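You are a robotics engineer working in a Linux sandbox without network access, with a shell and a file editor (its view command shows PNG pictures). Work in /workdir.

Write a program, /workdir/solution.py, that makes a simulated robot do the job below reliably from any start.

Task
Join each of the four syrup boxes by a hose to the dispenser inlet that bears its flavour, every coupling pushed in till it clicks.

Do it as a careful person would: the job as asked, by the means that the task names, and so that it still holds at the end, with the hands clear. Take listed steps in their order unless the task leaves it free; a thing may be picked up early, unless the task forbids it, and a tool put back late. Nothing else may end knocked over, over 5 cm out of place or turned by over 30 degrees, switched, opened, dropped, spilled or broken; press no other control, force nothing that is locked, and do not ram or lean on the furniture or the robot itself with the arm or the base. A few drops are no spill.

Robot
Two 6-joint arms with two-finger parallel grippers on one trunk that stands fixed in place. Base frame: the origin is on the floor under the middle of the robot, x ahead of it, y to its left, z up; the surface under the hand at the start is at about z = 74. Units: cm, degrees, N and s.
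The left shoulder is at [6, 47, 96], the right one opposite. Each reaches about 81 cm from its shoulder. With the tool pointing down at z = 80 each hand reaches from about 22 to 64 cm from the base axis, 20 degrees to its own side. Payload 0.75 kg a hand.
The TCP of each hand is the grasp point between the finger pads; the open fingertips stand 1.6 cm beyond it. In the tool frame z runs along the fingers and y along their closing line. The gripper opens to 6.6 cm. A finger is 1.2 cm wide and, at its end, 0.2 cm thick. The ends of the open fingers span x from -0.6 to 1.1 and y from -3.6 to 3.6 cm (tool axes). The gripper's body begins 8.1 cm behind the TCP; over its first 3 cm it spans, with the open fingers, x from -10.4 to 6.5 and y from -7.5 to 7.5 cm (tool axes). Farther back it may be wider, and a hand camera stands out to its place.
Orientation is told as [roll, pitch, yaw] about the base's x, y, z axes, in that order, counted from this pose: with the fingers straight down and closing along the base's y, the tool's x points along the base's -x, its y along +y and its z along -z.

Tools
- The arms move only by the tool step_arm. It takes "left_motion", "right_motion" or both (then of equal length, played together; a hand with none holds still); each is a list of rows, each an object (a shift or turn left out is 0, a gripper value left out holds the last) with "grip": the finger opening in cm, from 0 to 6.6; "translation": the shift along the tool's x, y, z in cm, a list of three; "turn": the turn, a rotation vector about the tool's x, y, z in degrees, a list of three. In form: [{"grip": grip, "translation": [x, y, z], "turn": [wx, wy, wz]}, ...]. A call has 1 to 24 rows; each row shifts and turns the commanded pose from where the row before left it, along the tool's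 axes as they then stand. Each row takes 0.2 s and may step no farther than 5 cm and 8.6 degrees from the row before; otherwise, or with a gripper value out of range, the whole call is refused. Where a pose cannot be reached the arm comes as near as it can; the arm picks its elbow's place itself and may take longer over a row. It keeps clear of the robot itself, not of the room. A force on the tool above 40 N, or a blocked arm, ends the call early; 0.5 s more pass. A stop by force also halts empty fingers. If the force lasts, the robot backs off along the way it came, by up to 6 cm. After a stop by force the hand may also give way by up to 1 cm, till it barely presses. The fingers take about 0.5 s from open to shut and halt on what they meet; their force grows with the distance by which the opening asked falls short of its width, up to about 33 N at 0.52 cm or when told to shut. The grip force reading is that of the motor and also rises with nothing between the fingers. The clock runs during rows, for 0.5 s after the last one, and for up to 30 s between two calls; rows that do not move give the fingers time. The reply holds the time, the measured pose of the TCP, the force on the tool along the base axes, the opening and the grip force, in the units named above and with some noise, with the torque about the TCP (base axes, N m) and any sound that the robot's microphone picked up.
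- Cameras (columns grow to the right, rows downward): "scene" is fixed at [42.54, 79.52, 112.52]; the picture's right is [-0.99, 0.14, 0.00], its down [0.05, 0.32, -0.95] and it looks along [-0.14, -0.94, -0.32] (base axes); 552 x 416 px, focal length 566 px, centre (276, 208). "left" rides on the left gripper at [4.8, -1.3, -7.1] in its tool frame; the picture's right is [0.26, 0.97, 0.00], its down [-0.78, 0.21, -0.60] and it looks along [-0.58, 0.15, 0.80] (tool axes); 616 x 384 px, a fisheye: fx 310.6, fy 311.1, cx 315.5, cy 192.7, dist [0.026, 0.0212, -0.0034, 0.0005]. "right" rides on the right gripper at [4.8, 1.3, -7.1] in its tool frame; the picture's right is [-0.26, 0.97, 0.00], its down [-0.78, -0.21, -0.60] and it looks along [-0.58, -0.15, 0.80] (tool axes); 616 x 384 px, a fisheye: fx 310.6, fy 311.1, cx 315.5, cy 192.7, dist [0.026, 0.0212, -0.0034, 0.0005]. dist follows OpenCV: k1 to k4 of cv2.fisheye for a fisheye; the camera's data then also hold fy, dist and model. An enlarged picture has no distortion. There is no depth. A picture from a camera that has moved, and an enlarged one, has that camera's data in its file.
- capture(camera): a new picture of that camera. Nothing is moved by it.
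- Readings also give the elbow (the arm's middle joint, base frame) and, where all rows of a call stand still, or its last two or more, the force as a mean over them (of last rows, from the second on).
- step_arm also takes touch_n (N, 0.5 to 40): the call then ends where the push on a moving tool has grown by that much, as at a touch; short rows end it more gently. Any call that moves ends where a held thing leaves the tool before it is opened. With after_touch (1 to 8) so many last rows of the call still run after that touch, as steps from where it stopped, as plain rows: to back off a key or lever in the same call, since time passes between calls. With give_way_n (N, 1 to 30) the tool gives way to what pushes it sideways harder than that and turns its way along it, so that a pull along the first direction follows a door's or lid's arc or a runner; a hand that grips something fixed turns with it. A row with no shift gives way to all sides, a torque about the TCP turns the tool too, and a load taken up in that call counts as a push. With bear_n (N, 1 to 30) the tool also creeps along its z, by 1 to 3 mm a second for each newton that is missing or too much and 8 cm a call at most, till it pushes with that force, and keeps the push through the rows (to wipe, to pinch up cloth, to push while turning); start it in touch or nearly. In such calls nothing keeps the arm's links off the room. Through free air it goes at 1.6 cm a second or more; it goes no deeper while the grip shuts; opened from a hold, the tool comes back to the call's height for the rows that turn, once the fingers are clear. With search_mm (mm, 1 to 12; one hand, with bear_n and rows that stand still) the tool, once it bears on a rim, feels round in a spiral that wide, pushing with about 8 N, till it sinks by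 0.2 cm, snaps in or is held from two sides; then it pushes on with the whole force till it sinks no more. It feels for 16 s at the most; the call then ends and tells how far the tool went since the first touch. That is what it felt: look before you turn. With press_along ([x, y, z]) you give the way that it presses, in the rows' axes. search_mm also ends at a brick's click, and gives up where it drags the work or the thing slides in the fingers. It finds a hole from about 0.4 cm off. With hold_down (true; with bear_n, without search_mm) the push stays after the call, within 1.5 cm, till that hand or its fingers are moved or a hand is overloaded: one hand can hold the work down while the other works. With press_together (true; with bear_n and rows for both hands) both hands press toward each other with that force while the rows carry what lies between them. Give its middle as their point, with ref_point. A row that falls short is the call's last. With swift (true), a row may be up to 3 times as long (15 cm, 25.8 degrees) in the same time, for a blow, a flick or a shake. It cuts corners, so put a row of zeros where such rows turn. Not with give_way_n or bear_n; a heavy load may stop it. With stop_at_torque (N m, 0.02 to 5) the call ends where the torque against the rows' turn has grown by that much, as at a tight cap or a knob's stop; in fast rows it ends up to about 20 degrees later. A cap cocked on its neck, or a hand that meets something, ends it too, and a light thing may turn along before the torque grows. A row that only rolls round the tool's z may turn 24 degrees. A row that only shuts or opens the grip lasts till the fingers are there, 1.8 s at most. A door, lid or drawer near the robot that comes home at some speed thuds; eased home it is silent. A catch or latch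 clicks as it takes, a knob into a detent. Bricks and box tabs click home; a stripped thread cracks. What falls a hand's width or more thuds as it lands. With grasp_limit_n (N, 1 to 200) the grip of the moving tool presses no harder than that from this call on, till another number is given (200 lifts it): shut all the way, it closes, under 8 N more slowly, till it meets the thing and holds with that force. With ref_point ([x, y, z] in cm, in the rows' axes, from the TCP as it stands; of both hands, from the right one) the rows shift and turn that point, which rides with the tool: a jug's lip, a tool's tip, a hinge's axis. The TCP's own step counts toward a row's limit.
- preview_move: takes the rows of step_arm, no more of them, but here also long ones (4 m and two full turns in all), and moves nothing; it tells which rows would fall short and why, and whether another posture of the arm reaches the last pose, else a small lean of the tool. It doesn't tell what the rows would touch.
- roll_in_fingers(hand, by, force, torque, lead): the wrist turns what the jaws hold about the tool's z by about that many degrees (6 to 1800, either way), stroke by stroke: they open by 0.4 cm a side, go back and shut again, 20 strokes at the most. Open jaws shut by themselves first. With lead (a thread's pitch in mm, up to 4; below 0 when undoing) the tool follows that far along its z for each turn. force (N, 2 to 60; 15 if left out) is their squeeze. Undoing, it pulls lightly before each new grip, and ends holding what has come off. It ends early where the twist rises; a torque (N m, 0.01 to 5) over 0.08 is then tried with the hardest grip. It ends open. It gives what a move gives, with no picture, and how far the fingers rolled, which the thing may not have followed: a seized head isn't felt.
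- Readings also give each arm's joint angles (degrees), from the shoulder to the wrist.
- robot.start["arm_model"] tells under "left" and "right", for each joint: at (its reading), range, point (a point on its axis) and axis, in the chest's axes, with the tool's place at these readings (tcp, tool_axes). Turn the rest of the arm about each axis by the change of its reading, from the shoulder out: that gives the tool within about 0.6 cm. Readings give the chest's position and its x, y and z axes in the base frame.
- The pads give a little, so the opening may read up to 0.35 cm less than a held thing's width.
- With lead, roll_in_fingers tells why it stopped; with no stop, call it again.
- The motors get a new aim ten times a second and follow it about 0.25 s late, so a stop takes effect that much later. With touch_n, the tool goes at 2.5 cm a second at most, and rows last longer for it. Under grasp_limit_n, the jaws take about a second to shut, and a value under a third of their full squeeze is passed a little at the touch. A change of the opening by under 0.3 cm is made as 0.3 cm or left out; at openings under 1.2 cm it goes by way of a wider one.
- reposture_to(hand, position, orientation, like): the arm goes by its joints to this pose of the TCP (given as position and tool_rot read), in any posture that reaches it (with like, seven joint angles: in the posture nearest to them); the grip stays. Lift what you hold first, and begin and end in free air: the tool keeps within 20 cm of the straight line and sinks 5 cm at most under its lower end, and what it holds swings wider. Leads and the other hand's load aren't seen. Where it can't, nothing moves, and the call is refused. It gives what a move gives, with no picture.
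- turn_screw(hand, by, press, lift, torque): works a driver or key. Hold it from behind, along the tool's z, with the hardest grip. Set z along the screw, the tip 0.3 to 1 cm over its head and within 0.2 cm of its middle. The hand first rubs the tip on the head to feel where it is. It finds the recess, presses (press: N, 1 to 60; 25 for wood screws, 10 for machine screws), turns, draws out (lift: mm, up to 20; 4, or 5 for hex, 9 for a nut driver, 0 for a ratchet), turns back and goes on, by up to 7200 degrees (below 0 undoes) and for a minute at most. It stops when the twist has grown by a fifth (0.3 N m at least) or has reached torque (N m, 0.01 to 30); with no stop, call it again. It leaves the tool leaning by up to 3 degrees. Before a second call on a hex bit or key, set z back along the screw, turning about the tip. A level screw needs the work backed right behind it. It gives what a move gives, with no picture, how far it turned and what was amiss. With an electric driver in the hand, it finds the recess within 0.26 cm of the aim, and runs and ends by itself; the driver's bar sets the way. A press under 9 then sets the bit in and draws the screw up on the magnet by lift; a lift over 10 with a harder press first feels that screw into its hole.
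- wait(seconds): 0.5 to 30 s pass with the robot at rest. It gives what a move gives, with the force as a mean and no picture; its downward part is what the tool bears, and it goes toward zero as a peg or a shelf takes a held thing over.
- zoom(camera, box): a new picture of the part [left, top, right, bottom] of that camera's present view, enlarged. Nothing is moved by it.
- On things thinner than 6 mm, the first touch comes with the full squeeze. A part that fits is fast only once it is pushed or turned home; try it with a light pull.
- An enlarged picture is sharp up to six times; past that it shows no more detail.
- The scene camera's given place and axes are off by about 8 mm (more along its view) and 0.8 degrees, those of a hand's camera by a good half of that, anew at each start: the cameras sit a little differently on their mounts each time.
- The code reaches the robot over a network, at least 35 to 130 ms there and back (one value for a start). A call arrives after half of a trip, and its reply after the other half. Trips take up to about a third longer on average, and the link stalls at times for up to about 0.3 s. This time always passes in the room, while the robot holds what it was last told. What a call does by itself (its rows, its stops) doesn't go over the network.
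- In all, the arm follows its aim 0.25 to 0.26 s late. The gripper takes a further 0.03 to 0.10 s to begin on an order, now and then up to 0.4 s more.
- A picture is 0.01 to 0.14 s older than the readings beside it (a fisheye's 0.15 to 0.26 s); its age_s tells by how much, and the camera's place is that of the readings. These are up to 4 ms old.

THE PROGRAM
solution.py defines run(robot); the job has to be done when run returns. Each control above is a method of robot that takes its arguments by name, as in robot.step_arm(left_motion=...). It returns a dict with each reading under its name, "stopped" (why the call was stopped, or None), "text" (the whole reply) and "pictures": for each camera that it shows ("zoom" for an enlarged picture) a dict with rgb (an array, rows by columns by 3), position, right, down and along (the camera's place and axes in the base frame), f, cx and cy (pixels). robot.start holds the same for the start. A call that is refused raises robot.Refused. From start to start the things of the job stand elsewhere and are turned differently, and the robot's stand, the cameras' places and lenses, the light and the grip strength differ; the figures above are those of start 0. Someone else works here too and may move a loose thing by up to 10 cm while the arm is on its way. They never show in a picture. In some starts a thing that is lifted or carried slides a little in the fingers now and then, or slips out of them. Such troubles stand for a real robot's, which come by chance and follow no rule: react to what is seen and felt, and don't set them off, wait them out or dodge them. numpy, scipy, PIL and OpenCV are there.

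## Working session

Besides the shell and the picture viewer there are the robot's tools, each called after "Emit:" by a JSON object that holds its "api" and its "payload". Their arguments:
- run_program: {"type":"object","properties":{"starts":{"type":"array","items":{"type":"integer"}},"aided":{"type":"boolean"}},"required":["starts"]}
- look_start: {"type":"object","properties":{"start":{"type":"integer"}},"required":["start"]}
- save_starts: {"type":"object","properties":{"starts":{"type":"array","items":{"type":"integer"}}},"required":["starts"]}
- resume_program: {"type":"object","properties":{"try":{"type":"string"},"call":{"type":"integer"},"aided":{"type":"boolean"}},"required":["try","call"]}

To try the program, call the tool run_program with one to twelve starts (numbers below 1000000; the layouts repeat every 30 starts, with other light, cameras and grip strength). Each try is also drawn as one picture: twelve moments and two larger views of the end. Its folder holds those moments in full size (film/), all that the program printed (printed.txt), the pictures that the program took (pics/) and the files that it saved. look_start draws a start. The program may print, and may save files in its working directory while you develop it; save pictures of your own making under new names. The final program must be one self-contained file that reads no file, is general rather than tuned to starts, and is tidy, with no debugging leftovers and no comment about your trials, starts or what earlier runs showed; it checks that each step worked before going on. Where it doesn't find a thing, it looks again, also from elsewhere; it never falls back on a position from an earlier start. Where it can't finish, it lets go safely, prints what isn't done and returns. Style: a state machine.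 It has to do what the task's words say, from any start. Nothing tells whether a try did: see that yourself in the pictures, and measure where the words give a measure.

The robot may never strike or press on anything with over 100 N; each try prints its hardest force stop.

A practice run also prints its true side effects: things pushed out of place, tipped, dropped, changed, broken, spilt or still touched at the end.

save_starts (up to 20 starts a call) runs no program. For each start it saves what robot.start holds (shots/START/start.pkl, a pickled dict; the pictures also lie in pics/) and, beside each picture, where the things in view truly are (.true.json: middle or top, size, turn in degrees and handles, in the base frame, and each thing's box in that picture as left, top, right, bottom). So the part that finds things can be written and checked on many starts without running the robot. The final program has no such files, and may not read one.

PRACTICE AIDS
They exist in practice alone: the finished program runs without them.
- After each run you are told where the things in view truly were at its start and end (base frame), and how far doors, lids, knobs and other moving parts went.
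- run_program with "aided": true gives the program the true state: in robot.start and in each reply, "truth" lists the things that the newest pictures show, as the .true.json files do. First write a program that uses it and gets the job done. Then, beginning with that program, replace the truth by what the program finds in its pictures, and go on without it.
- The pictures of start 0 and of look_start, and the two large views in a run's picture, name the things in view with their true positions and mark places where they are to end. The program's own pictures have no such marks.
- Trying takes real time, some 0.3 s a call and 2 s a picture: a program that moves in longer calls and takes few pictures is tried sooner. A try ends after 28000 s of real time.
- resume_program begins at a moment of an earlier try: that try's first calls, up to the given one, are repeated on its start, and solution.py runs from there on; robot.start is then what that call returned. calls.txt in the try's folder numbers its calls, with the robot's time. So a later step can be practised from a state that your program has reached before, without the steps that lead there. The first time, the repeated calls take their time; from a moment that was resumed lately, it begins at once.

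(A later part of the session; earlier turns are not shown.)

```bash
cd /workdir; cat dev/parts/f_hand.py
```

```text
# ------------------------------------------------------------------ handling a coupling

def hover(arm, goal, **options):
    """Goes to a pose by way of the height at which the hand clears the boxes."""
    above = goal.raised_to(CARRY_HEIGHT + 2)
    arm.follow(arm.route(arm.aim, above if arm.reaches(above) else goal) + [goal], **options)


def look_from_above(arm, survey, coupling, grasp):
    """How far off the survey this arm finds a coupling, when it looks from just above it."""
    middle, forward = coupling.at(COUPLING.middle), coupling.axis if grasp.backward else -coupling.axis
    for tilt, roll in sorted(itertools.product((0, 12, 25, 35), (0, 12, -12, 24, -24)), key=np.linalg.norm):
        axes = hand_axes(forward, tilt, roll)
        pose = Pose(middle - axes @ (arm.camera + [-8, 0, 22]), axes).raised_to(CARRY_HEIGHT + 1)
        if arm.reaches(pose, spare=1) and survey.obstacles.hand_clearance(pose, 6.6) > 2.5:
            break
    else:
        pose = backed_off(grasp.pose(coupling), 5).raised_to(CARRY_HEIGHT)
    hover(arm, pose, grip=6.6)
    area = HoseMap([arm.picture()], middle - 10, middle + 10)
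    offset, likeness = area.offset_from(survey.map, middle, survey.edge)
    note('  above', tilt, roll, offset, likeness)
    keep('above', area, coupling, offset)
    if likeness < 0.4:
        raise Setback('the hoses no longer lie as they did')
    return offset


class Covered(Setback):
    """A close look does not show a coupling in the open."""


def see_coupling(arm, guess, roughly):
    """A lying coupling, from a close look at where it is guessed to be, `roughly` or by an earlier look."""
    middle, level = guess.at(COUPLING.middle), unit(guess.axis * LEVEL)
    picture = arm.close_up(arm.picture(), middle, 5 if roughly else 4)
    picture.heighten_colours()
    flat, steep = (axes_near(level, (-12, -6, 0, 6, 12), pitches) for pitches in [(-12, -6, 0, 5, 10, 15), (-18, -8, 0, 12, 20, 28)])
    for sideways, deep, axes in [(1.8, 1.5, flat), (2.8, 2, steep)] if roughly else [(0.6, 0.5, [guess.axis]), (0.8, 1.5, flat)]:
        found, share = locate(picture, COUPLING, guess, shifts_in_view(picture, middle, sideways, deep), axes)
        note('  lying', found.origin - guess.origin, found.axis, share)
        if share > 0.62 and found.at(COUPLING.middle)[2] < middle[2] + 2.3:
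            return found
    raise Covered('the coupling does not lie open where it was')


def see_stretch(arm, guess, roughly):
    """Likewise a stretch of hose."""
    middle, left = guess.at(COUPLING.middle), axes_along(guess.axis)[1]
    area = HoseMap([arm.picture()], middle - 8, middle + 8)
    options = [lying(middle + aside * left, axis) for axis in axes_near(guess.axis, range(-12, 13, 4))
               for aside in np.linspace(-1, 1, 41) * (2 if roughly else 0.8)]
    found = max(options, key=lambda stretch: area.share(area.white, stretch) - 0.1 * distance(stretch, guess))
    note('  stretch', found.at(3.1) - middle, area.share(area.white, found))
    keep('above', area, found, 0)
    if area.share(area.white, found) < 0.5:
        raise Setback('the hose does not lie where it was')
    return found


def approach(arm, survey, coupling, grasp):
    """Brings the open fingers over a surveyed coupling; returns that as the hand finds it."""
    offset = look_from_above(arm, survey, coupling, grasp)
    if grasp.on_hose and arm.side == survey.side:
        # A straight hose looks the same all along, and the arm that made the survey is never far off it.
        offset -= (offset @ coupling.axis - np.clip(offset @ coupling.axis, -1, 1)) * coupling.axis
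    coupling = coupling.shifted(offset)
    hover(arm, backed_off(grasp.pose(coupling), 5.5), grip=4.2)
    return (see_stretch if grasp.on_hose else see_coupling)(arm, coupling, roughly=True)


def descend(arm, goal, upward, lowest):
    """Lowers the fingers in short steps until they touch something or are down; returns their height above the goal."""
    for _ in range(20):
        height = (arm.pose.position - goal.position) @ upward
        note('   down', arm.pose.position - goal.position, arm.force)
        if arm.force @ upward > 7:
            arm.follow([arm.aim.shifted(0.25 * upward)])
            break
        if height < lowest + 0.2:
            break
        arm.correct(goal.shifted(max(lowest, height - (0.55 if height > 0.6 else 0.25)) * upward))
    return height


def take(arm, coupling, grasp):
    """Grips a lying coupling from just above it; returns how it lies in the tool's axes."""
    arm.correct(backed_off(grasp.pose(coupling), 3.2))
    coupling = (see_stretch if grasp.on_hose else see_coupling)(arm, coupling, roughly=False)
    goal, upward = grasp.pose(coupling), grasp.upward(coupling)
    arm.correct(goal.shifted(2.4 * upward), grip=grasp.opening)
    # A hose is so thin that the fingertips have to touch the table.
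    if descend(arm, goal, upward, -1.2 if grasp.on_hose else 0) > 0.75:
        raise Setback('a finger has come down on something')
    arm.grip(0, grasp_limit_n=15 if grasp.on_hose else 200)
    if 1.3 < arm.opening < 1.6 and not grasp.on_hose:
        # Only the ends of the fingers hold the coupling, above its widest part.
        arm.grip(2.3)
        arm.follow([arm.aim.shifted(-0.6 * upward)])
        arm.grip(0)
    note('  opening', arm.opening)
    check_grip(arm, grasp)
    return coupling.to_tool(arm.pose)


def lift(arm, held, grasp):
    lifted = arm.aim.shifted(2 * UP)
    back = 2 * held.to_base(arm.pose).axis + UP
    arm.follow([lifted, lifted.shifted(back), backed_off(lifted, 5).raised_to(CARRY_HEIGHT)], step=2.5)
    check_grip(arm, grasp)


def pull(arm, tug):
    """Draws a gently gripped hose along, step by step. A hose that comes taut drags or pries at the fingers; then the hand goes back."""
    offset = arm.aim.position - tug.grasp.pose(tug.stretch).position
    arm.follow([arm.aim.shifted(UP)], grasp_limit_n=3)
    note('  squeeze', arm.squeeze, arm.opening)
    poses, squeeze, opening, drags = [arm.aim], arm.squeeze, arm.opening, [0]
    for pose in tug.way:
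        poses += arm.route(poses[-1], pose.shifted(offset))
    steps = [poses[0]]
    for pose in poses[1:]:
        steps += divided(steps[-1], pose, 0.5)
    steps = steps[::-4][::-1]
    for count, step in enumerate(steps):
        way = unit(step.position - arm.aim.position + 1e-9)
        arm.follow([step], step=2.5)
        note('   down', arm.squeeze, arm.force @ way, arm.opening)
        keep('pull', arm, count, len(steps))
        drags.append(-arm.force @ way)
        if arm.squeeze > squeeze + 7 or arm.opening > opening + 0.25 or drags[-1] > 16 or tug.tethered and min(drags[-2:]) > 11:
            # A loose hose is not let go from on high.
            low = next((i for i in range(count, 0, -1) if tug.tethered or steps[i].position[2] < TABLE + 9), 0)
            arm.follow(steps[max(0, low - (5 if tug.tethered else 1)):count + 1][::-1], step=2.5)
            raise Setback('the hose is caught')
        check_grip(arm, tug.grasp)


def check_grip(arm, grasp):
    least, most = (0.25, 1.2) if grasp.on_hose else (1.45, 2.0)
    if not least < arm.opening < most:
        raise Setback('the fingers do not hold what they should')


def lay_down(arm, goal):
    hover(arm, goal.shifted(3 * UP), step=3)
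    arm.correct(goal.shifted(1.5 * UP))
    arm.correct(goal.shifted(0.3 * UP))
    note('  laid', arm.pose.position - goal.position)


def let_go(arm):
    """Opens the fingers a little and draws them off upward."""
    arm.aim = arm.aim if np.linalg.norm(arm.aim.position - arm.pose.position) < 5 else arm.pose
    arm.grip(np.clip(arm.opening, 3.0, 6.6), grasp_limit_n=200)
    if arm.aim.position[2] < CARRY_HEIGHT:
        clear = backed_off(arm.aim, 5)
        arm.follow([clear, clear.raised_to(CARRY_HEIGHT + 2)], step=2.5)


def see_held(arm, picture, held):
    """The coupling between the fingers, in the tool's axes; where it is not to be made out, it stays as it was `held`."""
    guess = held.to_base(arm.pose)
    coupling, share = refine(picture, COUPLING, guess)
    if share < 0.65:
        shifts = grid(np.arange(-1.4, 1.41, 0.1), np.arange(-0.4, 0.41, 0.1), np.arange(-0.9, 0.91, 0.15))
        pitched = [turn(np.radians(pitch) * arm.pose.axes[:, 1]) @ guess.axis for pitch in range(-30, 31, 5)]
        coupling, share = max((coupling, share), locate(picture, COUPLING, guess, shifts @ axes_along(guess.axis), pitched),
                              key=lambda fit: fit[1])
    coupling = coupling.to_tool(arm.pose)
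    note('  held', coupling, share)
    between_fingers = abs(coupling.at(COUPLING.middle)[1]) < 0.35 and abs(coupling.axis[1]) < 0.2
    return coupling if share > LEAST_SHARE and between_fingers else held


def fingertip_view(arm, overview):
    return arm.close_up(overview, overview.eye + 10 * overview.ray((320, 175)), 3.8)


def search_socket(arm, overview, flavour, guess):
    """The socket of this flavour near the guess, as the overview shows it, or None."""
    middle = guess.at(SOCKET.middle)
    spots = overview.point(np.reshape(colour_spots(overview, flavour, overview.pixels_per_cm(middle), 0.06), (-1, 2)), middle[2])
    for spot in sorted(spots, key=lambda spot: np.linalg.norm(spot - middle))[:2]:
        if np.linalg.norm(spot - middle) < 13:
            socket = fit_socket(arm.close_up(overview, spot, 3.5), flavour, spot, guess.axis, (-16, -8, 0, 8, 16), 2.5)
            note('  spot', spot - middle, socket)
            if socket is not None:
                return socket
    return None


def find_socket(arm, held, flavour, guess, roll):
    """Carries the coupling to above the socket and looks for it; returns the hold and the socket as seen from there."""
    axes = plugging_pose(held, guess, 0, roll).axes
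    for sight in ((-4.5, -7, 20), (-4.5, 7, 20), (-10, -9, 24), (-2, 9, 24)):
        pose = Pose(guess.origin - axes @ (arm.camera + np.multiply(sight, [1, -arm.side, 1])), axes).raised_to(CARRY_HEIGHT)
        if arm.reaches(pose):
            arm.travel(pose, step=3.5)
            overview = arm.picture()
            socket = search_socket(arm, overview, flavour, guess)
            if socket is not None:
                return see_held(arm, fingertip_view(arm, overview), held), socket
    raise Setback('the socket is not to be seen')


class Plugging:
    """Leads a held coupling into a socket by sight, and presses it home."""

    def __init__(self, arm, held, socket, flavour, roll):
        self.arm, self.held, self.socket, self.roll = arm, held, socket, roll
        self.lags, self.twist, self.inside = {}, 0, False
        front, middle = self.pose(4.5), socket.at(SOCKET.middle)
        # A finger may hide the socket.
        for aside in (1.2, 2.4, 0):
            arm.travel(front.shifted(front.axes @ [0, -aside * arm.side, 0] + 0.7 * UP), step=3)
            self.overview = arm.picture()
            self.socket = fit_socket(arm.close_up(self.overview, middle, 3.5), flavour, middle, socket.axis, range(-10, 11, 5), 1.5)
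            if self.socket is not None:
                return
        raise Setback('the socket is lost from sight')

    def pose(self, gap, twist=0):
        return plugging_pose(self.held, self.socket, gap, self.roll + twist)

    def tip(self):
        """How deep the tip is in the socket, and how far off its axis."""
        depth, *aside = axes_along(self.socket.axis) @ (self.arm.pose.to_base(self.held.origin) - self.socket.origin)
        return depth, np.linalg.norm(aside)

    def measure(self, settled):
        """Fits the coupling and, unless that hides it, the socket anew in one picture; a `settled` socket keeps its axis."""
        picture = fingertip_view(self.arm, self.overview)
        self.held = see_held(self.arm, picture, self.held)
        coupling = self.held.to_base(self.arm.pose)
        options = dict(fixed_axis=settled, covered=lambda points: COUPLING.hides(coupling, picture.eye, points))
        fit = refine(picture, SOCKET, self.socket, **options)
        if 0 < fit[1] < 0.7:
            shifts = shifts_in_view(picture, self.socket.at(SOCKET.middle), 0.8, 0.5)
            axes = axes_near(self.socket.axis, (0,) if settled else (-5, 0, 5))
            fit = max(fit, locate(picture, SOCKET, self.socket, shifts, axes, **options), key=lambda fit: fit[1])
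        if fit[1] > LEAST_SHARE:
            self.socket = fit[0]
        note('  socket', *fit, 'tip', *self.tip(), np.degrees(axes_along(self.socket.axis) @ -coupling.axis)[1:])

    def rehearse(self):
        """Twists to and fro in free air, to learn how the joints lag either way."""
        for twist in (-TWIST, TWIST, -TWIST):
            self.arm.follow([self.pose(3, twist)], step=3)
            self.lags[twist] = self.arm.lag()
        self.arm.follow([self.pose(3)], step=3)

    def line_up(self):
        for gap in (2.4, 1.7, 1.1, 0.5, 0.35, 0.25):
            self.arm.correct(self.pose(gap))
            self.measure(settled=gap < 1.5)
            if gap < 1 and self.tip()[1] < 0.1:
                return

    def enter(self):
        """Pushes straight on from before the mouth; returns whether the tip has gone in."""
        arm = self.arm
        arm.correct(self.pose(0.05))
        lag, axis = arm.lag(), self.socket.axis
        for force in (3, 6, 9, 12, 15, 18):
            pose = self.pose(-np.clip(self.tip()[0] + 0.15, 0, STEM_LENGTH))
            arm.follow([arm.pressing(pose, lag, force * axis, self.socket.origin)], step=3)
            note('   straight', force, *self.tip(), np.array(arm.reply[arm.name + '_force']))
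            if self.tip()[0] > 0.7 or self.tip()[1] > 0.5:
                break
        self.measure(settled=True)
        return self.tip()[0] > 0.3 and self.tip()[1] < 0.25

    def strokes(self, forces):
        """Presses with these forces in turn while twisting to and fro, which eases the seal; yields after each stroke."""
        arm = self.arm
        for force, twist in itertools.product(forces, (TWIST, -TWIST, TWIST, -TWIST)):
            gap = -min(self.tip()[0], STEM_LENGTH + 0.3)
            arm.follow([arm.pressing(self.pose(gap, angle), self.lags[twist], force * self.socket.axis, self.socket.origin)
                        for angle in np.linspace(self.twist, twist, 5)], step=3)
            self.twist = twist
            note('   stroke', force, twist, *self.tip(), np.array(arm.reply[arm.name + '_force']), arm.clicks)
            yield

    def ease_off(self):
        arm = self.arm
        arm.follow([arm.pressing(arm.pose, np.mean(list(self.lags.values()), 0), np.zeros(3), self.socket.origin)], step=3)

    def press_home(self):
        """Returns whether the coupling has clicked home; if not, it is out of the socket again."""
        clicks = self.arm.clicks
        self.inside = self.inside or self.enter()
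        if self.inside and self.arm.clicks == clicks:
            for _ in self.strokes((12, 14, 16, 18, 20, 22, 24)):
                if self.arm.clicks > clicks or self.tip()[1] > 0.7:
                    break
        if self.arm.clicks > clicks:
            self.ease_off()
            return True
        self.draw_out()
        return False

    def draw_out(self):
        if self.tip()[0] > 0.3 and not any(self.tip()[0] < 0 for _ in self.strokes((-6, -10, -14, -17, -20))):
            self.ease_off()
            self.inside = True
            raise Setback('the coupling neither clicks nor comes out')
        self.inside = False
        self.arm.follow([self.pose(1.5, self.twist), self.pose(3)], step=2)
        self.twist = 0

    def take_again(self):
        """Lets go of the coupling, which sticks half way in the socket, and grips it anew."""
        arm, grasp = self.arm, Grasp(tilt=np.clip(tilt_of(self.held), 25, 35), roll=self.roll, opening=2.7)
        coupling = Line(self.socket.at(0.8), -self.socket.axis)
        let_go(arm)
        hover(arm, backed_off(grasp.pose(coupling), 5.5), grip=4.2)
        self.inside = False
        coupling = see_coupling(arm, coupling, roughly=True)
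        self.held, self.inside, self.twist = take(arm, coupling, grasp._replace(deeper=0.5)), True, 0
        self.socket = self.socket.shifted(self.held.to_base(arm.pose).at(0.8) - self.socket.origin)
        self.measure(settled=True)
```

```bash
cd /workdir; cat dev/parts/c_arm.py; cat dev/parts/d_map.py; cat dev/oc.py; cat dev/sum.py; cat dev/ed.py
```

```text
# ------------------------------------------------------------------ the arms

# The hand's housing, its rail, the motor with the wrist, and the camera: from and to along each of the tool's axes.
HAND_BODY = np.concatenate([grid(*(np.linspace(low, high, int((high - low) / 2.5) + 2) for low, high in part)) for part in (
    [(-10.4, -5), (-2.4, 2.4), (-14, -9.3)], [(-3, 3), (-7.5, 7.5), (-10.5, -7.6)],
    [(-3.3, 3), (-3, 3), (-28, -10)], [(3.5, 7), (-3.3, 3.3), (-10, -6.5)])])


class Arm:
    """One arm: its kinematics, its newest readings and the pose that it is told to keep."""
    JOINTS = [0, 1, 3, 4, 5, 6]
    STIFFNESS = np.array([75, 230, 250, 55, 90, 17]) * 100.0
    REACH = 58.5
    LEAST_WRIST_BEND = np.radians(14)
    TRUNK_FRONT, TRUNK_TOP = 16.8, 90

    def __init__(self, robot, name):
        self.robot, self.name = robot, name
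        self.side = 1 if name == 'left' else -1
        model = robot.start['arm_model'][name]
        chest = Pose(np.array(robot.start['chest position']), np.array(robot.start['chest axes']).T)
        self.home_angles = np.radians(model['at'])[self.JOINTS]
        self.limits = np.radians(model['range'])[self.JOINTS]
        self.pivots = chest.to_base(np.array(model['point'])[self.JOINTS])
        self.hinges = unit(np.array(model['axis'])[self.JOINTS] @ chest.axes.T)
        self.home = Pose(chest.to_base(np.array(model['tcp'])), chest.axes @ np.array(model['tool_axes']).T)
        self.shoulder = self.pivots[1]
        self.wrist = self.home.to_tool(self.pivots[4])
        self.clicks = 0
        self.read(robot.start)
        self.aim = self.pose
        self.camera = self.pose.to_tool(np.array(robot.start['pictures'][name]['position']))
        self.camera_error, self.camera_fit = np.zeros(3), 0.0

    def read(self, reply):
        self.reply = reply
        self.clicks += 'snap' in reply['text']
        rotation = Rotation.from_euler('xyz', reply[self.name + '_tool_rot'], degrees=True).as_matrix()
        self.pose = Pose(np.array(reply[self.name + '_position']), rotation @ HAND_DOWN)
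        self.angles = np.radians(reply[self.name + '_joint angles'])[self.JOINTS]
        self.opening, self.squeeze = reply[self.name + '_opening'], reply[self.name + '_grasp_force']
        self.force = np.array(reply[self.name + '_force'])

    def forward(self, angles):
        """The tool's pose and the Jacobian at these joint angles."""
        rotation, shift, hinges, pivots = np.eye(3), np.zeros(3), [], []
        steps = turn(self.hinges * (angles - self.home_angles)[:, None])
        for hinge, pivot, step in zip(self.hinges, self.pivots, steps):
            hinges.append(rotation @ hinge)
            pivots.append(rotation @ pivot + shift)
            rotation = rotation @ step
            shift = pivots[-1] - rotation @ pivot
        pose = Pose(rotation @ self.home.position + shift, rotation @ self.home.axes)
        return pose, np.c_[np.cross(hinges, pose.position - pivots), hinges].T

    def solve(self, pose):
        """The joint angles for a pose, with the elbow up and the wrist bent downward."""
        angles = self.home_angles.copy()
        now, wanted = self.pivots[4] - self.shoulder, pose.to_base(self.wrist) - self.shoulder
        angles[0] += self.hinges[0, 2] * (np.arctan2(wanted[1], wanted[0]) - np.arctan2(now[1], now[0]))
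        for _ in range(6):
            reached, jacobian = self.forward(angles)
            wrist = reached.to_base(self.wrist)
            slopes = jacobian[:3, :3] + np.cross(jacobian[3:, :3].T, wrist - reached.position).T
            angles[:3] += np.clip(np.linalg.solve(slopes, self.shoulder + wanted - wrist), -0.6, 0.6)
        angles[3:] = 0
        straight, jacobian = self.forward(angles)
        forearm, hinge, fingers = jacobian[3:, 3:].T
        frame = np.array([forearm, hinge, np.cross(forearm, hinge)])
        rest = frame @ pose.axes @ straight.axes.T @ frame.T
        angles[3:] = Rotation.from_matrix(rest).as_euler('XYX') * [1, 1, np.sign(forearm @ fingers)]
        return angles

    def stretch(self, pose):
        return np.linalg.norm(pose.to_base(self.wrist) - self.shoulder)

    def reaches(self, pose, spare=0.0):
        x, _, z = pose.to_base(HAND_BODY).T
        blocked = (x < self.TRUNK_FRONT + 0.4 * spare) & (z < self.TRUNK_TOP) | (z < TABLE + 1.5)
        if blocked.any() or not 22 < self.stretch(pose) < self.REACH - spare:
            return False
        angles = self.solve(pose)
        margins = 0.1 + spare * np.array([0, 0, 0, 0, 0, 0.15])
        within = (angles > self.limits[:, 0] + margins) & (angles < self.limits[:, 1] - margins)
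        return within.all() and angles[4] > self.LEAST_WRIST_BEND + np.radians(3 * spare)

    def route(self, start, goal):
        """Poses along a smooth motion of the joints that does not sag below the straight way."""
        first, last = self.solve(start), self.solve(goal)
        count = int(np.degrees(np.abs(last - first).max()) / 4) + 1
        poses = []
        for share in np.arange(1, count) / count:
            height = start.position[2] + share * (goal.position[2] - start.position[2])
            poses.append(self.forward(first + share * (last - first))[0].raised_to(height))
        return poses + [goal]

    def follow(self, poses, step=4.5, grip=None, **options):
        """Goes straight from pose to pose. Any stop but an awaited touch is a setback."""
        aims = [self.aim]
        for goal in poses:
            aims += divided(aims[-1], goal, step)
        rows = [{'translation': list(a.to_tool(b.position)), 'turn': list(np.degrees(turn_vector(a.axes.T @ b.axes)))}
                for a, b in zip(aims, aims[1:])]
        rows.append({})
        if grip is not None:
            rows[0]['grip'] = grip
        for first in range(0, len(rows), 24):
            self.read(self.robot.step_arm(**{self.name + '_motion': rows[first:first + 24]}, **options))
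            if 'lies on the row' in self.reply['text']:
                way = unit(aims[-1].position - aims[0].position)
                self.aim = aims[0].shifted((self.pose.position - aims[0].position) @ way * way)
                return
            if self.reply['stopped'] or 'out of reach' in self.reply['text']:
                note('STOP', self.name, self.reply['stopped'], self.pose.position, aims[-1].position)
                self.aim = self.pose
                raise Setback(self.reply['stopped'] or 'a pose is out of reach')
        self.aim = aims[-1]

    def travel(self, goal, **options):
        self.follow(self.route(self.aim, goal), **options)

    def correct(self, goal, **options):
        """Moves the aim by what the readings lack of the goal, which makes up for friction and sag."""
        aim = Pose(self.aim.position + goal.position - self.pose.position, goal.axes @ self.pose.axes.T @ self.aim.axes)
        self.follow([aim], step=1.5, **options)

    def renew_aim(self):
        """Tells the robot the aim outright, since rows only add to an aim that stops may have changed."""
        angles = Rotation.from_matrix(self.aim.axes @ HAND_DOWN).as_euler('xyz', degrees=True)
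        self.read(self.robot.reposture_to(hand=self.name, position=list(self.aim.position), orientation=list(angles),
                                          like=self.reply[self.name + '_joint angles']))

    def grip(self, opening, **options):
        self.follow([], grip=opening, **options)

    def lag(self):
        """By how much friction and load keep each joint from its aim."""
        return self.solve(self.aim) - self.solve(self.pose)

    def pressing(self, pose, lag, force, point):
        """The aim at which the soft joints, held at this pose and lagging so, exert this force through this point."""
        angles = self.solve(pose)
        torques = self.forward(angles)[1].T @ np.r_[force, np.cross(point - pose.position, force)]
        return self.forward(angles + lag + torques / self.STIFFNESS)[0]

    def calibrate_camera(self):
        """Learns from a picture of the open fingers where the camera really sits on the hand."""
        picture = Picture(self.robot.capture(camera=self.name)['pictures'][self.name])
        picture.eye, picture.axes = self.pose.to_tool(picture.eye), picture.axes @ self.pose.axes
        shifts = grid(*[np.arange(-1.8, 1.81, 0.15)] * 3)
        line, share = locate(picture, Fingers(self.opening), Line(np.zeros(3), X), shifts, axes_near(X, (-2, 0, 2)), 0.12)
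        if share > max(self.camera_fit, LEAST_SHARE):
            self.camera, self.camera_error, self.camera_fit = picture.eye - line.origin, line.origin, share
        note('  camera', self.name, line.origin, share)

    def develop(self, data):
        picture = Picture(data)
        picture.eye -= self.pose.axes @ self.camera_error
        picture.leave_out(Fingers(self.opening), self.pose)
        return picture

    def picture(self):
        return self.develop(self.robot.capture(camera=self.name)['pictures'][self.name])

    def close_up(self, overview, point, radius):
        """An enlarged picture of the surroundings of a point in the overview."""
        half = np.clip(radius * overview.pixels_per_cm(point), 52, 150)
        centre = np.clip(overview.project(point), half, overview.size - half)
        box = [int(value) for value in (*(centre - half), *(centre + half))]
        return self.develop(self.robot.zoom(camera=self.name, box=box)['pictures']['zoom'])


# ------------------------------------------------------------------ a map of the hoses

def join_views(pictures):
    """Turns pictures taken from one spot so that each agrees with the one before."""
    finder, matcher = cv2.SIFT_create(contrastThreshold=0.02), cv2.BFMatcher(crossCheck=True)
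    features = [finder.detectAndCompute(picture.rgb, picture.clear.astype('u1')) for picture in pictures]
    for i in range(1, len(pictures)):
        (known_points, known), (new_points, new) = features[i - 1], features[i]
        if min(len(known_points), len(new_points)) < 10:
            continue
        pairs = np.array([(known_points[match.queryIdx].pt, new_points[match.trainIdx].pt)
                          for match in matcher.match(known, new)]) + 0.5
        wanted = unit(pictures[i - 1].point(pairs[:, 0], TABLE + 2) - pictures[i].eye)
        seen = pictures[i].ray(pairs[:, 1])
        correction, over_table = np.eye(3), wanted[:, 0] > -0.1
        for tolerance in np.radians([7, 3, 1.5, 0.7, 0.35]):
            agree = over_table & (np.linalg.norm(seen @ correction.T - wanted, axis=1) < tolerance)
            if agree.sum() >= 6:
                correction = Rotation.align_vectors(wanted[agree], seen[agree])[0].as_matrix()
        pictures[i].axes = pictures[i].axes @ correction.T


def disc(diameter):
    return cv2.getStructuringElement(cv2.MORPH_ELLIPSE, (int(diameter) | 1,) * 2)


class Map:
    """A level plane as the pictures show it, between two corners; columns run along x and rows along y."""
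    CELL = 0.2

    def __init__(self, pictures, low, high, height):
        self.low, self.height = np.array(low[:2]), height
        size = ((np.array(high[:2]) - self.low) / self.CELL).astype(int)
        self.points = self.point(np.indices(size).T + 0.5)
        total, weights = 0, 1e-9
        for picture in pictures:
            pixels = picture.project(self.points)
            weight = sample(cv2.distanceTransform(picture.clear.astype('u1'), cv2.DIST_L2, 3), pixels) ** 4
            total, weights = total + weight[..., None] * sample(picture.rgb, pixels), weights + weight
        self.clear = weights > 0.5
        nearest = ndimage.distance_transform_edt(~self.clear, return_distances=False, return_indices=True)
        self.log = np.log(total / weights[..., None] + 15).astype('f4')[tuple(nearest)]

    def point(self, cells):
        return np.concatenate([self.low + self.CELL * cells, np.full(cells[..., :1].shape, self.height)], -1)

    def value(self, image, points):
        cells = (points[..., :2] - self.low) / self.CELL
        return sample(image, cells.reshape(-1, cells.shape[-2], 2)).reshape(points.shape[:-1] + image.shape[2:])


def front_direction(area, flavour, socket):
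    """The axis of a socket, from the level edges of the coloured label above it."""
    likeness = cv2.GaussianBlur(colour_likeness(area, flavour), (0, 0), 1.5)
    dy, dx = np.gradient(likeness)
    near = (np.abs(area.points - socket - [8, 0, 0]) < [5.5, 12, 1]).all(2)
    slants = np.degrees(np.arctan(dy[near] / (dx[near] + 1e-9)))
    votes, edges = np.histogram(slants, 71, (-35.5, 35.5), weights=np.hypot(dx, dy)[near] ** 2)
    return heading(np.radians(edges[ndimage.gaussian_filter1d(votes, 2).argmax()] + 0.5))


def front_spots(area):
    """The coloured spots on a map at the sockets' height that have no other, such as a label's, in front of them."""
    spots = [(flavour, area.point(spot)) for flavour in FLAVOURS for spot in colour_spots(area, flavour, 1 / area.CELL, 0.11)]
    return [(flavour, point) for flavour, point in spots
            if not any(point[0] - other[0] > max(2, 0.6 * abs(point[1] - other[1])) for _, other in spots)]


def find_sockets(area):
    """The spouts of the boxes and the inlets that the map shows, by flavour and kind."""
    spots, sockets = front_spots(area), {}
    for flavour, point in spots:
        in_row = any(name != flavour and 3.5 < np.linalg.norm(other - point) < 7 for name, other in spots)
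        sockets.setdefault((flavour, 'inlet' if in_row else 'box'), point)
    row = sorted((point for (_, kind), point in sockets.items() if kind == 'inlet'), key=lambda point: point[1])
    if len(row) < 3:
        raise Setback('the inlets are not in sight')
    for (flavour, kind), point in sockets.items():
        axis = front_direction(area, flavour, point) if kind == 'box' else unit(np.cross(row[-1] - row[0], UP))
        sockets[flavour, kind] = Line(point - SOCKET.middle * axis, axis)
    return sockets


def track_sockets(area, known):
    """The known sockets where the map shows them, and the keys of those it does show; the others shift with the rest."""
    spots = front_spots(area)
    shifts = {key: [point - line.at(SOCKET.middle) for flavour, point in spots if flavour == key[0]] for key, line in known.items()}
    small = [shift for options in shifts.values() for shift in options if np.linalg.norm(shift) < 7]
    if len(small) < 2:
        raise Setback('the sockets are not in sight')
    common = np.median(small, 0)
    sockets, seen = {}, set()
    for key, line in known.items():
        # A box may have been moved aside; a spot that lies farther back is its label.
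        near = [shift for shift in shifts[key] if np.linalg.norm(shift - common) < (12 if key[1] == 'box' else 2.5)
                and (shift - common)[0] < 3]
        sockets[key] = line.shifted(min(near, key=lambda shift: shift[0] + 0.3 * np.linalg.norm(shift - common), default=common))
        seen.update([key] if near else [])
    return sockets, seen


class Hose(NamedTuple):
< truncated lines 275-303 >
...ont."""
    path = []
    for front in fronts[::-1]:
        path.append(front.points[index])
        index = front.parents[index]
    return np.array(path[::-1])


class HoseMap(Map):
    """Where the white hoses and their couplings lie."""
    ANGLES = np.radians(np.arange(0, 360, 7.5))
    BENDS = np.radians([-30, -23, -17, -12, -7, -3, 0, 3, 7, 12, 17, 23, 30])
    BEAM = 2500

    def __init__(self, pictures, low, high):
        super().__init__(pictures, low, high, TABLE + 0.7)
        self.eye = pictures[-1].eye
        self.grey = self.log.min(2)
        grey = cv2.GaussianBlur(self.grey, (0, 0), 0.5)
        ground = cv2.morphologyEx(cv2.medianBlur(grey, 5), cv2.MORPH_CLOSE, disc(0.6 / self.CELL))
        lighter = grey - cv2.morphologyEx(ground, cv2.MORPH_OPEN, disc(4.4 / self.CELL))
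        contrast = np.maximum(cv2.GaussianBlur(cv2.dilate(lighter, disc(2.6 / self.CELL)), (0, 0), 3), 0.45)
        self.white = np.clip(2 * lighter / contrast - 0.5, 0, 1) * self.clear
        xx, xy, yy = (-6 * ndimage.gaussian_filter(grey, 1.3, order=order) / contrast for order in ((0, 2), (1, 1), (2, 0)))
        self.ridges = np.dstack([(xx + yy) / 2, (yy - xx) / 2, -xy])
        floor = np.clip((self.log[..., 0] - self.log[..., 2] - 0.15) / 0.1, 0, 1)
        self.beige = cv2.medianBlur(255 * (floor > 0.5).astype('u1'), 25) > 0
        self.room = self.CELL * ndimage.distance_transform_edt(self.clear & (self.white < 0.6)).astype('f4')
        self.taken, self.toll = 0 * self.white, 1.5 * (1 - self.white) + 0.7 * floor * self.white

    @cached_property
    def coupling_scores(self):
        return np.array([self.coupling_score(angle) for angle in self.ANGLES])

    def drawn(self, paths, width):
        """An image that is 1 along these paths."""
        cells = [((path[:, :2] - self.low) / self.CELL).astype('i4') for path in paths]
        return cv2.polylines(np.zeros_like(self.white), cells, False, 1, round(width / self.CELL))

    def mark_taken(self, paths):
        """Marks the ways of hoses that are done with, which later traces will shun."""
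        self.taken = self.drawn(paths, 1.2)
        self.toll += 0.7 * self.taken

    def image_of(self, point):
        """Where a raised point shows on the map."""
        return self.eye + (point - self.eye) * (self.eye[2] - self.height) / (self.eye[2] - point[2])

    def sector(self, angles):
        return np.round(angles / self.ANGLES[1]).astype(int) % len(self.ANGLES)

    def coupling_score(self, angle):
        """For each cell, how much it looks like the middle of a coupling whose hose leaves at this angle."""
        offsets = (np.indices((55, 55)).T - 27) * self.CELL
        along, aside = offsets @ heading(angle)[:2], np.abs(offsets @ heading(angle + np.pi / 2)[:2])
        kernel = 0
        for first, last, inner, outer, weight in COUPLING_ZONES:
            zone = np.clip(np.min([along - first, last - along, aside - inner, outer - aside], 0) / self.CELL + 0.5, 0, 1)
            kernel = kernel + weight * zone / zone.sum()
        return cv2.filter2D(self.white, -1, kernel.astype('f4')) - 0.3 - 0.4 * self.beige

    def score(self, coupling):
        """How much the map looks like this coupling."""
        sector = self.sector(np.arctan2(*coupling.axis[1::-1]))
        return self.value(self.coupling_scores[sector], coupling.at(COUPLING.middle)[None, None]).item()

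    def share(self, image, stretch):
        """The mean of an image along a straight stretch of hose."""
        cells = stretch.at(COUPLING.middle) + grid(np.linspace(-2, 2, 9), [-0.3, 0, 0.3], [0]) @ axes_along(stretch.axis)
        return self.value(image, cells[None]).mean()

    def crowding(self, middles, axes):
        """How near to other hoses couplings would lie at these places."""
        bodies = middles[:, None] + np.arange(-3, 4)[:, None] * axes[:, None]
        return (2.5 - np.minimum(self.value(self.room, bodies), 2.5)).mean(1) ** 2

    def couplings(self, least):
        """The couplings with at least this score, the clearest first."""
        best = self.coupling_scores.max(0)
        peaks = [tuple(peak) for peak in np.argwhere((best > least) & (best == cv2.dilate(best, disc(2.6 / self.CELL))))]
        return [lying(self.points[peak], heading(self.ANGLES[self.coupling_scores[(..., *peak)].argmax()]))
                for peak in sorted(peaks, key=lambda peak: -best[peak])]

    def trace(self, coupling, count):
        """A beam search along the white ridges from a coupling's rear: its front after each of so many steps of 1 cm."""
        aside, bend = grid(np.arange(-1.2, 1.3, 0.2), np.radians([-15, 0, 15])).T
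        points = self.image_of(coupling.at(COUPLING_LENGTH)) + aside[:, None] * axes_along(coupling.axis)[1]
        angles, costs, fronts, tolls = np.arctan2(*coupling.axis[1::-1]) + bend, aside ** 2, [], self.toll
        # A hose has straight legs and a bend in its middle.
        for stiffness in np.interp(np.abs(np.arange(count) - HOSE_LENGTH / 2), [BEND_HALF, BEND_HALF + 4], [SOFT, STIFF]):
            if len(fronts) == HOSE_LENGTH // 2:
                # The second leg seldom runs right along the first.
                tolls = tolls + 0.7 * self.drawn([path_through(fronts, 0)[:20]], 0.8)
            angles = angles[:, None] + self.BENDS
            ahead, left = np.cos(angles), np.sin(angles)
            ways = np.dstack([ahead, left, 0 * angles])
            points = points[:, None] + ways
            mean, cosine, sine = np.moveaxis(self.value(self.ridges, points), -1, 0)
            ridge = np.clip(0.5 * mean + 1.5 * (cosine * (ahead ** 2 - left ** 2) + sine * 2 * ahead * left), 0, 1)
            toll = (self.value(tolls, points) + self.value(tolls, points - ways / 2)) / 2
            costs = (costs[:, None] + toll + 0.8 - ridge + stiffness * self.BENDS ** 2).ravel()
            order = np.argsort(costs)[:5 * self.BEAM]
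            points, angles = points.reshape(-1, 3)[order], angles.ravel()[order]
            states = np.round(points[:, :2] / 0.3) @ [1e6, 1e3] + self.sector(angles)
            kept = np.sort(np.unique(states, return_index=True)[1])[:self.BEAM]
            points, angles, costs = points[kept], angles[kept], costs[order[kept]]
            fronts.append(Front(points, angles, costs, order[kept] // len(self.BENDS)))
        return fronts

    def follow(self, coupling, edge):
        """The likely ways of the hose that leaves this coupling; one may hang over the table's edge, one may end unseen."""
        rear = coupling.at(COUPLING_LENGTH)
        length = HOSE_LENGTH + 0.7 * (rear - self.image_of(rear)) @ coupling.axis
        fronts, arrivals, hanging, blind = self.trace(coupling, int(length) + 7), [], [], []
        for count, (points, angles, costs, _) in enumerate(fronts, 1):
            ways = np.c_[np.cos(angles), np.sin(angles), 0 * angles]
            for i in np.flatnonzero((points[:, 0] < edge + 0.5) & (ways[:, 0] < -0.15) & (count < length))[:1]:
                # A hose that drops over the edge goes out of sight there.
                ahead = self.value(self.room, (points[i] + np.outer([2, 3], ways[i]))[None]).min()
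                hanging.append((costs[i] + HANGING + 6 * max(0, 1 - ahead), count, i, lying(points[i] - (length + 3 - count) * X, X)))
            if count > length - 7:
                middles = points + (COUPLING_LENGTH - COUPLING.middle) * ways
                columns, rows = np.clip((middles[:, :2] - self.low) / self.CELL, 0, np.array(self.white.shape[::-1]) - 1).astype(int).T
                scores = self.coupling_scores[self.sector(angles + np.pi), rows, columns]
                totals = costs + UNLIKENESS * (1 - np.maximum(scores, 0)) + 0.15 * (count - length) ** 2
                arrivals += [(totals[i], count, i, lying(middles[i], -ways[i])) for i in np.flatnonzero(scores > 0.35)[:150]]
                blind += [(totals[i], count, i, lying(middles[i], -ways[i])) for i in [totals.argmin()]]
        hoses = []
        for total, count, index, end in sorted(arrivals + sorted(hanging)[:1] + sorted(blind)[:1], key=lambda arrival: arrival[0]):
            if len(hoses) < 6 and not any(same_coupling(end, hose.end) for hose in hoses):
                hoses.append(Hose(coupling, path_through(fronts[:count], index), end, total))
        return hoses

    def shade(self, path, i):
        """How dark a hose gets around this point of its path, as it does where another lies on it."""
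        offsets = grid([0], np.arange(-0.5, 0.51, 0.1), [0])[:, None] + grid(np.arange(-1.2, 1.21, 0.15), [0], [0])
        return -max(self.value(self.grey, path[i] + offsets @ axes_along(axis)).min(1).max()
                    for axis in axes_near(unit(path[i + 1] - path[i - 1]), (-8, 0, 8)))

    def crossings(self, path, other):
        """The index on either path of each place where they meet, and whether the first may be the lower one there."""
        gaps = cdist(path[1:-1], other[1:-1])
        meetings = np.argwhere((gaps < 0.9) & (gaps == ndimage.minimum_filter(gaps, 7))) + 1
        return [(i, j, self.shade(path, i) > self.shade(other, j) - 0.04) for i, j in meetings]

    def offset_from(self, earlier, point, edge):
        """How far the surroundings of a point of an earlier map lie off on this one, and how alike they look."""
        reach = 5.6
        around = (np.indices(np.array(self.white.shape[::-1]) + 2 * round(reach / self.CELL)).T + 0.5) - reach / self.CELL
        now, fits = cv2.GaussianBlur(self.white, (0, 0), 2), []
        table = (self.clear & (self.points[..., 0] > min(edge, point[0] - 1))).astype('f4')
        for angle in np.radians([-8, -4, 0, 4, 8]):
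            points = point + (self.point(around) - point) @ turn(angle * UP)
            before = cv2.GaussianBlur(earlier.value(earlier.white, points), (0, 0), 2)
            likeness = np.nan_to_num(cv2.matchTemplate(before, now, cv2.TM_CCOEFF_NORMED, mask=table))
            offsets = reach - self.CELL * np.indices(likeness.shape[::-1]).T
            likeness -= 0.003 * (offsets ** 2).sum(2)
            fits.append((likeness.max(), *offsets.reshape(-1, 2)[likeness.argmax()]))
        likeness, *offset = max(fits)
        return np.array([*offset, 0]), likeness


def lying(middle, axis):
    return Line(np.r_[middle[:2], TABLE + 0.9] - COUPLING.middle * axis, axis)


def untraced(coupling):
    """The first stretch of a coupling's hose, taken to be straight."""
    return Hose(coupling, coupling.at(COUPLING_LENGTH + np.arange(6, 0, -1)[:, None]), coupling, UNTRACED)


def same_coupling(a, b):
    along, aside, _ = axes_along(a.axis) @ (a.at(COUPLING.middle) - b.at(COUPLING.middle))
    return abs(along) < 3 and abs(aside) < 1.2 and a.axis @ b.axis > 0.7


HOSE_LENGTH = 54
BEND_HALF, SOFT, STIFF = 7, 4, 30
# What it costs to take for a coupling something wholly unlike one, to do without seeing one, and without a traced way.
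UNLIKENESS, HANGING, UNTRACED = 14, 17, 32
# Around a coupling's middle: from, to (toward the hose), inner, outer (to either side), weight of whiteness there.
COUPLING_ZONES = [(-1.3, 1.3, -1, 0.4, 0.3), (-1.3, 1.3, 0.4, 0.8, 0.7), (-1.3, 1.3, 1.25, 1.7, -0.4),
                  (-2.9, -2.1, -1, 1.0, -0.5), (-4.4, -3.4, -1, 0.7, -0.2), (1.9, 3.2, 0.6, 1.0, -0.6), (3, 5, -1, 0.3, 0.3)]

"""oc.py RUN:N ... : runs choose offline on saved surveys and draws the plans"""
exec(open('/workdir/dev/off.py').read())
from multiprocessing import Pool
def job_of(f):
    d=pickle.load(open(f,'rb')); st=int(f.split('_start')[1].split('/')[0])
    j=Job(types.SimpleNamespace(start=pickle.load(open(f'/workdir/shots/{st%30}/start.pkl','rb'))))
    j.use=lambda arm:setattr(j,'arm',arm); j.survey=survey_of(f); j.sockets=j.survey.sockets; j.plugged=set(d['plugged']); j.settle_the_order(); j.target=d['target']
    if os.environ.get('INLET'): j.target=next(k for k in d['plugged'] if j.side_of[k[0]]==d['side'] and k[1]=='box')[:1]+('inlet',)
    j.hint=d['hint'] and Hint(Line(*d['hint'][0]),d['hint'][1]); return j
def one(a):
    global note
    run,n=a.split(':'); out=[a]; note=lambda *x:out.append(' '.join(fmt(y) for y in x)[:170]) if x[0].strip() in SHOW else None
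    j=job_of(f"/workdir/runs/{run.replace('s','_start')}/s{int(n):03d}.pkl"); j.doubts=1; t=time.process_time()
    try: j.choose()
    except Setback as e: out.append(str(e))
    im=draw_survey(j.survey,_kept.get('ends',()),j.coupling,f"{a} {j.arm and j.arm.name} {j.after_pick and j.after_pick.__name__}")
    if j.grasp and j.grasp.on_hose:
        px=topdown(j.survey.map,k=1.5)[1]; u=j.tug; cv2.polylines(im,[px([u.stretch.at(3.1)]+[p.position for p in u.way])],False,(0,255,255),2); out.append(f'tug {u.cost:.1f} top {max(p.position[2] for p in u.way)-74:.0f}')
    print(*out,f'{time.process_time()-t:.0f}s',flush=True); return im[60:]
SHOW=os.environ.get('SHOW','pair ends').split()
if __name__=='__main__':
    with Pool(2) as P: T=P.map(one,sys.argv[1:])
    T=[cv2.resize(t,(470,260),interpolation=cv2.INTER_AREA) for t in T]; n=min(4,len(T)); T+=[0*T[0]]*(-len(T)%n)
    cv2.imwrite('/workdir/tmp/v.png',np.vstack([np.hstack(T[i:i+n]) for i in range(0,len(T),n)])[...,::-1])
"""sum.py RUNPREFIX : one line a round"""
import sys,glob,re
for d in sorted(glob.glob(f'/workdir/runs/{sys.argv[1]}*')):
    print('==',d.split('/')[-1]); row=''; tgt=''; n=0; f=''
    for l in open(d+'/log.txt'):
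        l=l.rstrip(); k=l.split('#')[-1]
        if l.startswith('  ends'):
            c=[float(x) for x in re.findall(r'(-?[\d.]+)@',l)]; tgt='m%.0f '%(c[1]-c[0]) if len(c)>1 else 'm- '
        if l.startswith('  target'): tgt=''.join(w[0] for w in re.findall(r"'(\w+)'",l)[:2])+' '+tgt
        if l.startswith('  plan'):
            g=re.search(r'place=([\d.]+), tilt=(-?\d+), roll=(-?\d+), opening=([\d.]+), backward=(\w)',l).groups()
            row+=f" | {tgt}{l.split()[2][0].upper()}"+('' if 'carry' in l else ' TUG#'+k if 'draw_free' in l else ' shift')+(' ?' if 'doubtful' in l else '')+('' if g[0]=='3.3' and g[4]=='F' or g[0]=='3.1' else f' p{g[0]}'+'b'*(g[4]=='T')); tgt=''; n=0
        if l.startswith('  judge'): row+=' WRONG#'+k if 'WRONG' in l else ''; row+=' LOW' if 'LOW' in l else ''
        if l.startswith('PAIRS') or l.startswith('EMPTY'): row+=' || '+l
        if l.startswith('HASTEN'): row+=' HASTEN#'+k
        if l.startswith('   str'): n+=1; f=l.split()[1]
        if l.startswith('PLUGGED'): row+=' OK'+('' if n<13 else f'({n},{f})')
        if l.startswith('SETBACK'): row+=' !!'+tgt+' '.join(w for w in l.split()[1:-1] if w not in('the','is','a','to','be'))[:44]+' #'+k; tgt=''
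    print(row)
def _p(f):
    f += '' if f.endswith('.py') else '.py'
    return f if f.startswith('/') else '/workdir/dev/'+('parts/' if f[1]=='_' else '')+f
def sub(f, a, b, n=1):
    p=_p(f); s=open(p).read()
    assert a in s, (f,a[:60]); open(p,'w').write(s.replace(a,b,n))
def between(f,a,b,new):
    p=_p(f); s=open(p).read(); i=s.index(a); j=s.index(b,i) if b else len(s); open(p,'w').write(s[:i]+new+s[j:])
```

```bash
cd /workdir; python3 dev/sum.py 053_start9; python3 dev/sum.py 053_start3; grep -h -E "target|roll |guess|SETBACK|rest |plan" runs/053_start9/log.txt | cut -c1-200 | sed -n 8,60p
```

```text
== 053_start9
 | mb m2 R TUG#3 HASTEN#8 | mb m1 R OK | pb m22 R OK | gb m9 L TUG#46 | gb m8 L OK | mi m20 R shift | mi m18 L shift p3.3b !!mi m0 choose it not clear which coupling ends hose #85 | mi m6 L shift p3.3b | mi m8 R !!carry coupling cannot plugged in as it lies  #98 | mi m10 L shift | mi m11 R !!carry coupling cannot plugged in as it lies  #112 | mi m14 L shift | mi m21 R !!carry coupling cannot plugged in as it lies  #126 | gi m21 L p2.9 OK | pi m28 R TUG#151 !!pi m3 choose it not clear which coupling ends hose #156 | pi m1 R shift ? p4.1 WRONG#157 | pi m12 R TUG#162 | pi m2 R shift ? p4.1 WRONG#167 !!pick fingers do not hold what they should #171 | pi m3 R OK | lb m3 L OK | li m12 L TUG#216 | li m19 L OK | mi m20 L shift p3.3b | mi m20 L OK || PAIRS ['grb gri', 'leb lei', 'mib mii', 'peb pei'] #273
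== 053_start3
 | gb m5 L TUG#3 HASTEN#8 | gb m0 L OK | lb m3 L OK | mb m3 R TUG#50 HASTEN#55 | mb m7 R OK | pb m3 R WRONG#76 !!go_to_coupling coupling does not lie open wh #80 | pb m9 R p2.9 OK !!gi m3 choose it not clear which coupling ends hose #101 | gi m2 L TUG#102 ? | gi m6 L shift | gi m28 R OK | mi m28 R shift | mi m23 L shift | mi m22 R !!carry coupling cannot plugged in as it lies  #149 | mi m27 R shift | mi m17 R OK | li m23 L shift | li m17 R shift | li m26 R shift | li m25 R shift | li m24 R shift | li m4 R WRONG#205 !!go_to_coupling coupling does not lie open wh #209 | li m6 R p2.9 !!pick finger has come down on something #214 | li m2 R p2.9 WRONG#215 !!go_to_coupling coupling does not lie open wh #219 | li m1 R shift p3.3b | pi m14 R OK | li m0 R WRONG#245 !!go_to_coupling coupling does not lie open wh #249 | li m8 R shift p4.1 | li m23 R shift | li m8 R shift p4.1 | li m3 L TUG#266 !!pick fingers do not hold what they should #270 | li m6 R TUG#271 !!draw_free hose caught #275 | li m2 R OK || PAIRS ['grb gri', 'leb lei', 'mib mii', 'peb pei'] #299
  plan 0.00 right L([ 44.55 -24.11  74.9 ] [-0.5  -0.87  0.  ]) Grasp(place=3.3, tilt=25, roll=0, opening=3.4, backward=False, on_hose=False, deeper=0) carry  #26
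  guess [ 0.05 -0.94 -0.22] #32
  roll (np.float64(0.0), np.float64(0.0)) place 3.28 tilt 24.31 #32
  target ('grape', 'box') {('left', 25): np.float64(0.0), ('left', 35): np.float64(0.0)} #46
  plan 0.00 left L([35.47 32.69 74.9 ] [ 0.18 -0.98  0.  ]) Grasp(place=3.1, tilt=0, roll=0, opening=3, backward=False, on_hose=True, deeper=0) draw_free  #46
  target ('grape', 'box') {('left', 25): np.float64(0.0), ('left', 35): np.float64(0.0)} #51
  plan 0.00 left L([29.31  5.   74.9 ] [-0.26  0.97  0.  ]) Grasp(place=3.3, tilt=25, roll=-10, opening=3.4, backward=False, on_hose=False, deeper=0) carry  #51
  guess [-0.79 -1.41  0.49] #60
  roll (np.float64(0.0), np.float64(-0.0)) place 3.10 tilt 24.47 #60
  target ('mint', 'inlet') {('left', 25): np.float64(0.1), ('left', 35): np.float64(0.0)} #75
  plan 0.00 right L([ 48.45 -12.61  74.9 ] [-0.5  -0.87  0.  ]) Grasp(place=3.3, tilt=0, roll=-27, opening=2.5, backward=False, on_hose=False, deeper=0) put_down  #75
  rest 5.93 L([32.55  6.87 74.9 ] [-0.22 -0.98  0.  ]) -18 #79
  target ('mint', 'inlet') {('left', 25): np.float64(0.2), ('left', 35): np.float64(0.0)} #80
  plan 0.00 left L([31.95 -4.58 74.9 ] [ 0.13 -0.99  0.  ]) Grasp(place=3.3, tilt=25, roll=0, opening=3.4, backward=True, on_hose=False, deeper=0) put_down  #80
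  rest 1.88 L([34.78 18.36 74.9 ] [-0.22 -0.98  0.  ]) 10 #84
  target ('mint', 'inlet') {('left', 25): np.float64(0.3), ('left', 35): np.float64(0.1)} #85
SETBACK choose it is not clear which coupling ends the hose #85
  target ('mint', 'inlet') {('left', 25): np.float64(0.3), ('left', 35): np.float64(0.1)} #86
  plan 0.00 left L([31.65  7.15 74.9 ] [ 0.13 -0.99  0.  ]) Grasp(place=3.3, tilt=25, roll=0, opening=3.4, backward=True, on_hose=False, deeper=0) put_down  #86
  rest 6.09 L([31.2  12.39 74.9 ] [-0.17 -0.99  0.  ]) 0 #90
  target ('mint', 'inlet') {('left', 25): np.float64(0.4), ('left', 35): np.float64(0.1), ('right', 35): np.float64(2.2)} #91
  plan 0.00 right L([30.8  5.5 74.9] [ 0.13 -0.99  0.  ]) Grasp(place=3.3, tilt=35, roll=0, opening=3.4, backward=False, on_hose=False, deeper=0) carry  #91
  guess [ 0.43  1.39 -0.44] #98
  roll None place 3.39 tilt 35.01 #98
SETBACK carry the coupling cannot be plugged in as it lies in the fingers #98
  rest 1.38 L([40.13 13.21 74.9 ] [-0.42 -0.91  0.  ]) 0 #98
  target ('mint', 'inlet') {('left', 25): np.float64(0.2), ('left', 35): np.float64(0.0)} #99
  plan 0.00 left L([33.    6.85 74.9 ] [-0. -1.  0.]) Grasp(place=3.3, tilt=0, roll=0, opening=3.4, backward=False, on_hose=False, deeper=0) put_down  #99
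  rest 0.56 L([39.12 14.38 74.9 ] [-0.4  -0.92  0.  ]) 18 #103
  target ('mint', 'inlet') {('left', 25): np.float64(0.2), ('left', 35): np.float64(0.0), ('right', 25): np.float64(2.9), ('right', 35): np.float64(3.8)} #104
  plan 0.00 right L([32.35  5.14 74.9 ] [-0. -1.  0.]) Grasp(place=3.3, tilt=25, roll=0, opening=3.4, backward=False, on_hose=False, deeper=0) carry  #104
  guess [ 0.57  1.26 -0.27] #112
  roll None place 3.49 tilt 25.21 #112
SETBACK carry the coupling cannot be plugged in as it lies in the fingers #112
  rest 1.76 L([34.28 14.99 74.9 ] [-0.22 -0.97  0.  ]) -10 #112
  target ('mint', 'inlet') {('left', 25): np.float64(0.1), ('left', 35): np.float64(0.0)} #113
  plan 0.00 left L([34.2   6.84 74.9 ] [-0. -1.  0.]) Grasp(place=3.3, tilt=0, roll=0, opening=3.4, backward=False, on_hose=False, deeper=0) put_down  #113
  rest 0.70 L([40.79 14.24 74.9 ] [-0.45 -0.9   0.  ]) 10 #117
  target ('mint', 'inlet') {('left', 25): np.float64(0.2), ('left', 35): np.float64(0.0), ('right', 25): np.float64(4.7), ('right', 35): np.float64(3.7)} #118
  plan 0.00 right L([36.61  5.78 74.9 ] [-0.13 -0.99  0.  ]) Grasp(place=3.3, tilt=35, roll=0, opening=3.4, backward=False, on_hose=False, deeper=0) carry  #118
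  guess [ 1.03  0.91 -0.46] #126
  roll None place 3.24 tilt 35.68 #126
SETBACK carry the coupling cannot be plugged in as it lies in the fingers #126
  rest 0.32 L([40.34 15.57 74.9 ] [-0.38 -0.92  0.  ]) -10 #126
  target ('grape', 'inlet') {('left', 25): np.float64(2.6), ('left', 35): np.float64(1.8), ('right', 25): np.float64(1.1), ('right', 35): np.float64(0.5)} #127
  plan 0.00 left L([48.31 13.12 74.9 ] [-0.79  0.61  0.  ]) Grasp(place=2.9, tilt=25, roll=18, opening=3.4, backward=False, on_hose=False, deeper=0) carry  #127
  guess [ 0.73 -0.52  1.02] #134
  roll (np.float64(3.236125272846023), np.float64(-25.0)) place 3.02 tilt 23.79 #134
  target ('peach', 'inlet') {('right', 25): np.float64(0.0), ('right', 35): np.float64(0.1)} #151
  plan 0.00 right L([ 52.05 -15.1   74.9 ] [-0.98 -0.22  0.  ]) Grasp(place=3.1, tilt=20, roll=-10, opening=2.2, backward=False, on_hose=True, deeper=0) draw_free  #151
  target ('peach', 'inlet') {('right', 25): np.float64(0.0), ('right', 35): np.float64(0.1)} #156
SETBACK choose it is not clear which coupling ends the hose #156
  target ('peach', 'inlet') {('right', 25): np.float64(0.0), ('right', 35): np.float64(0.1)} #157
```

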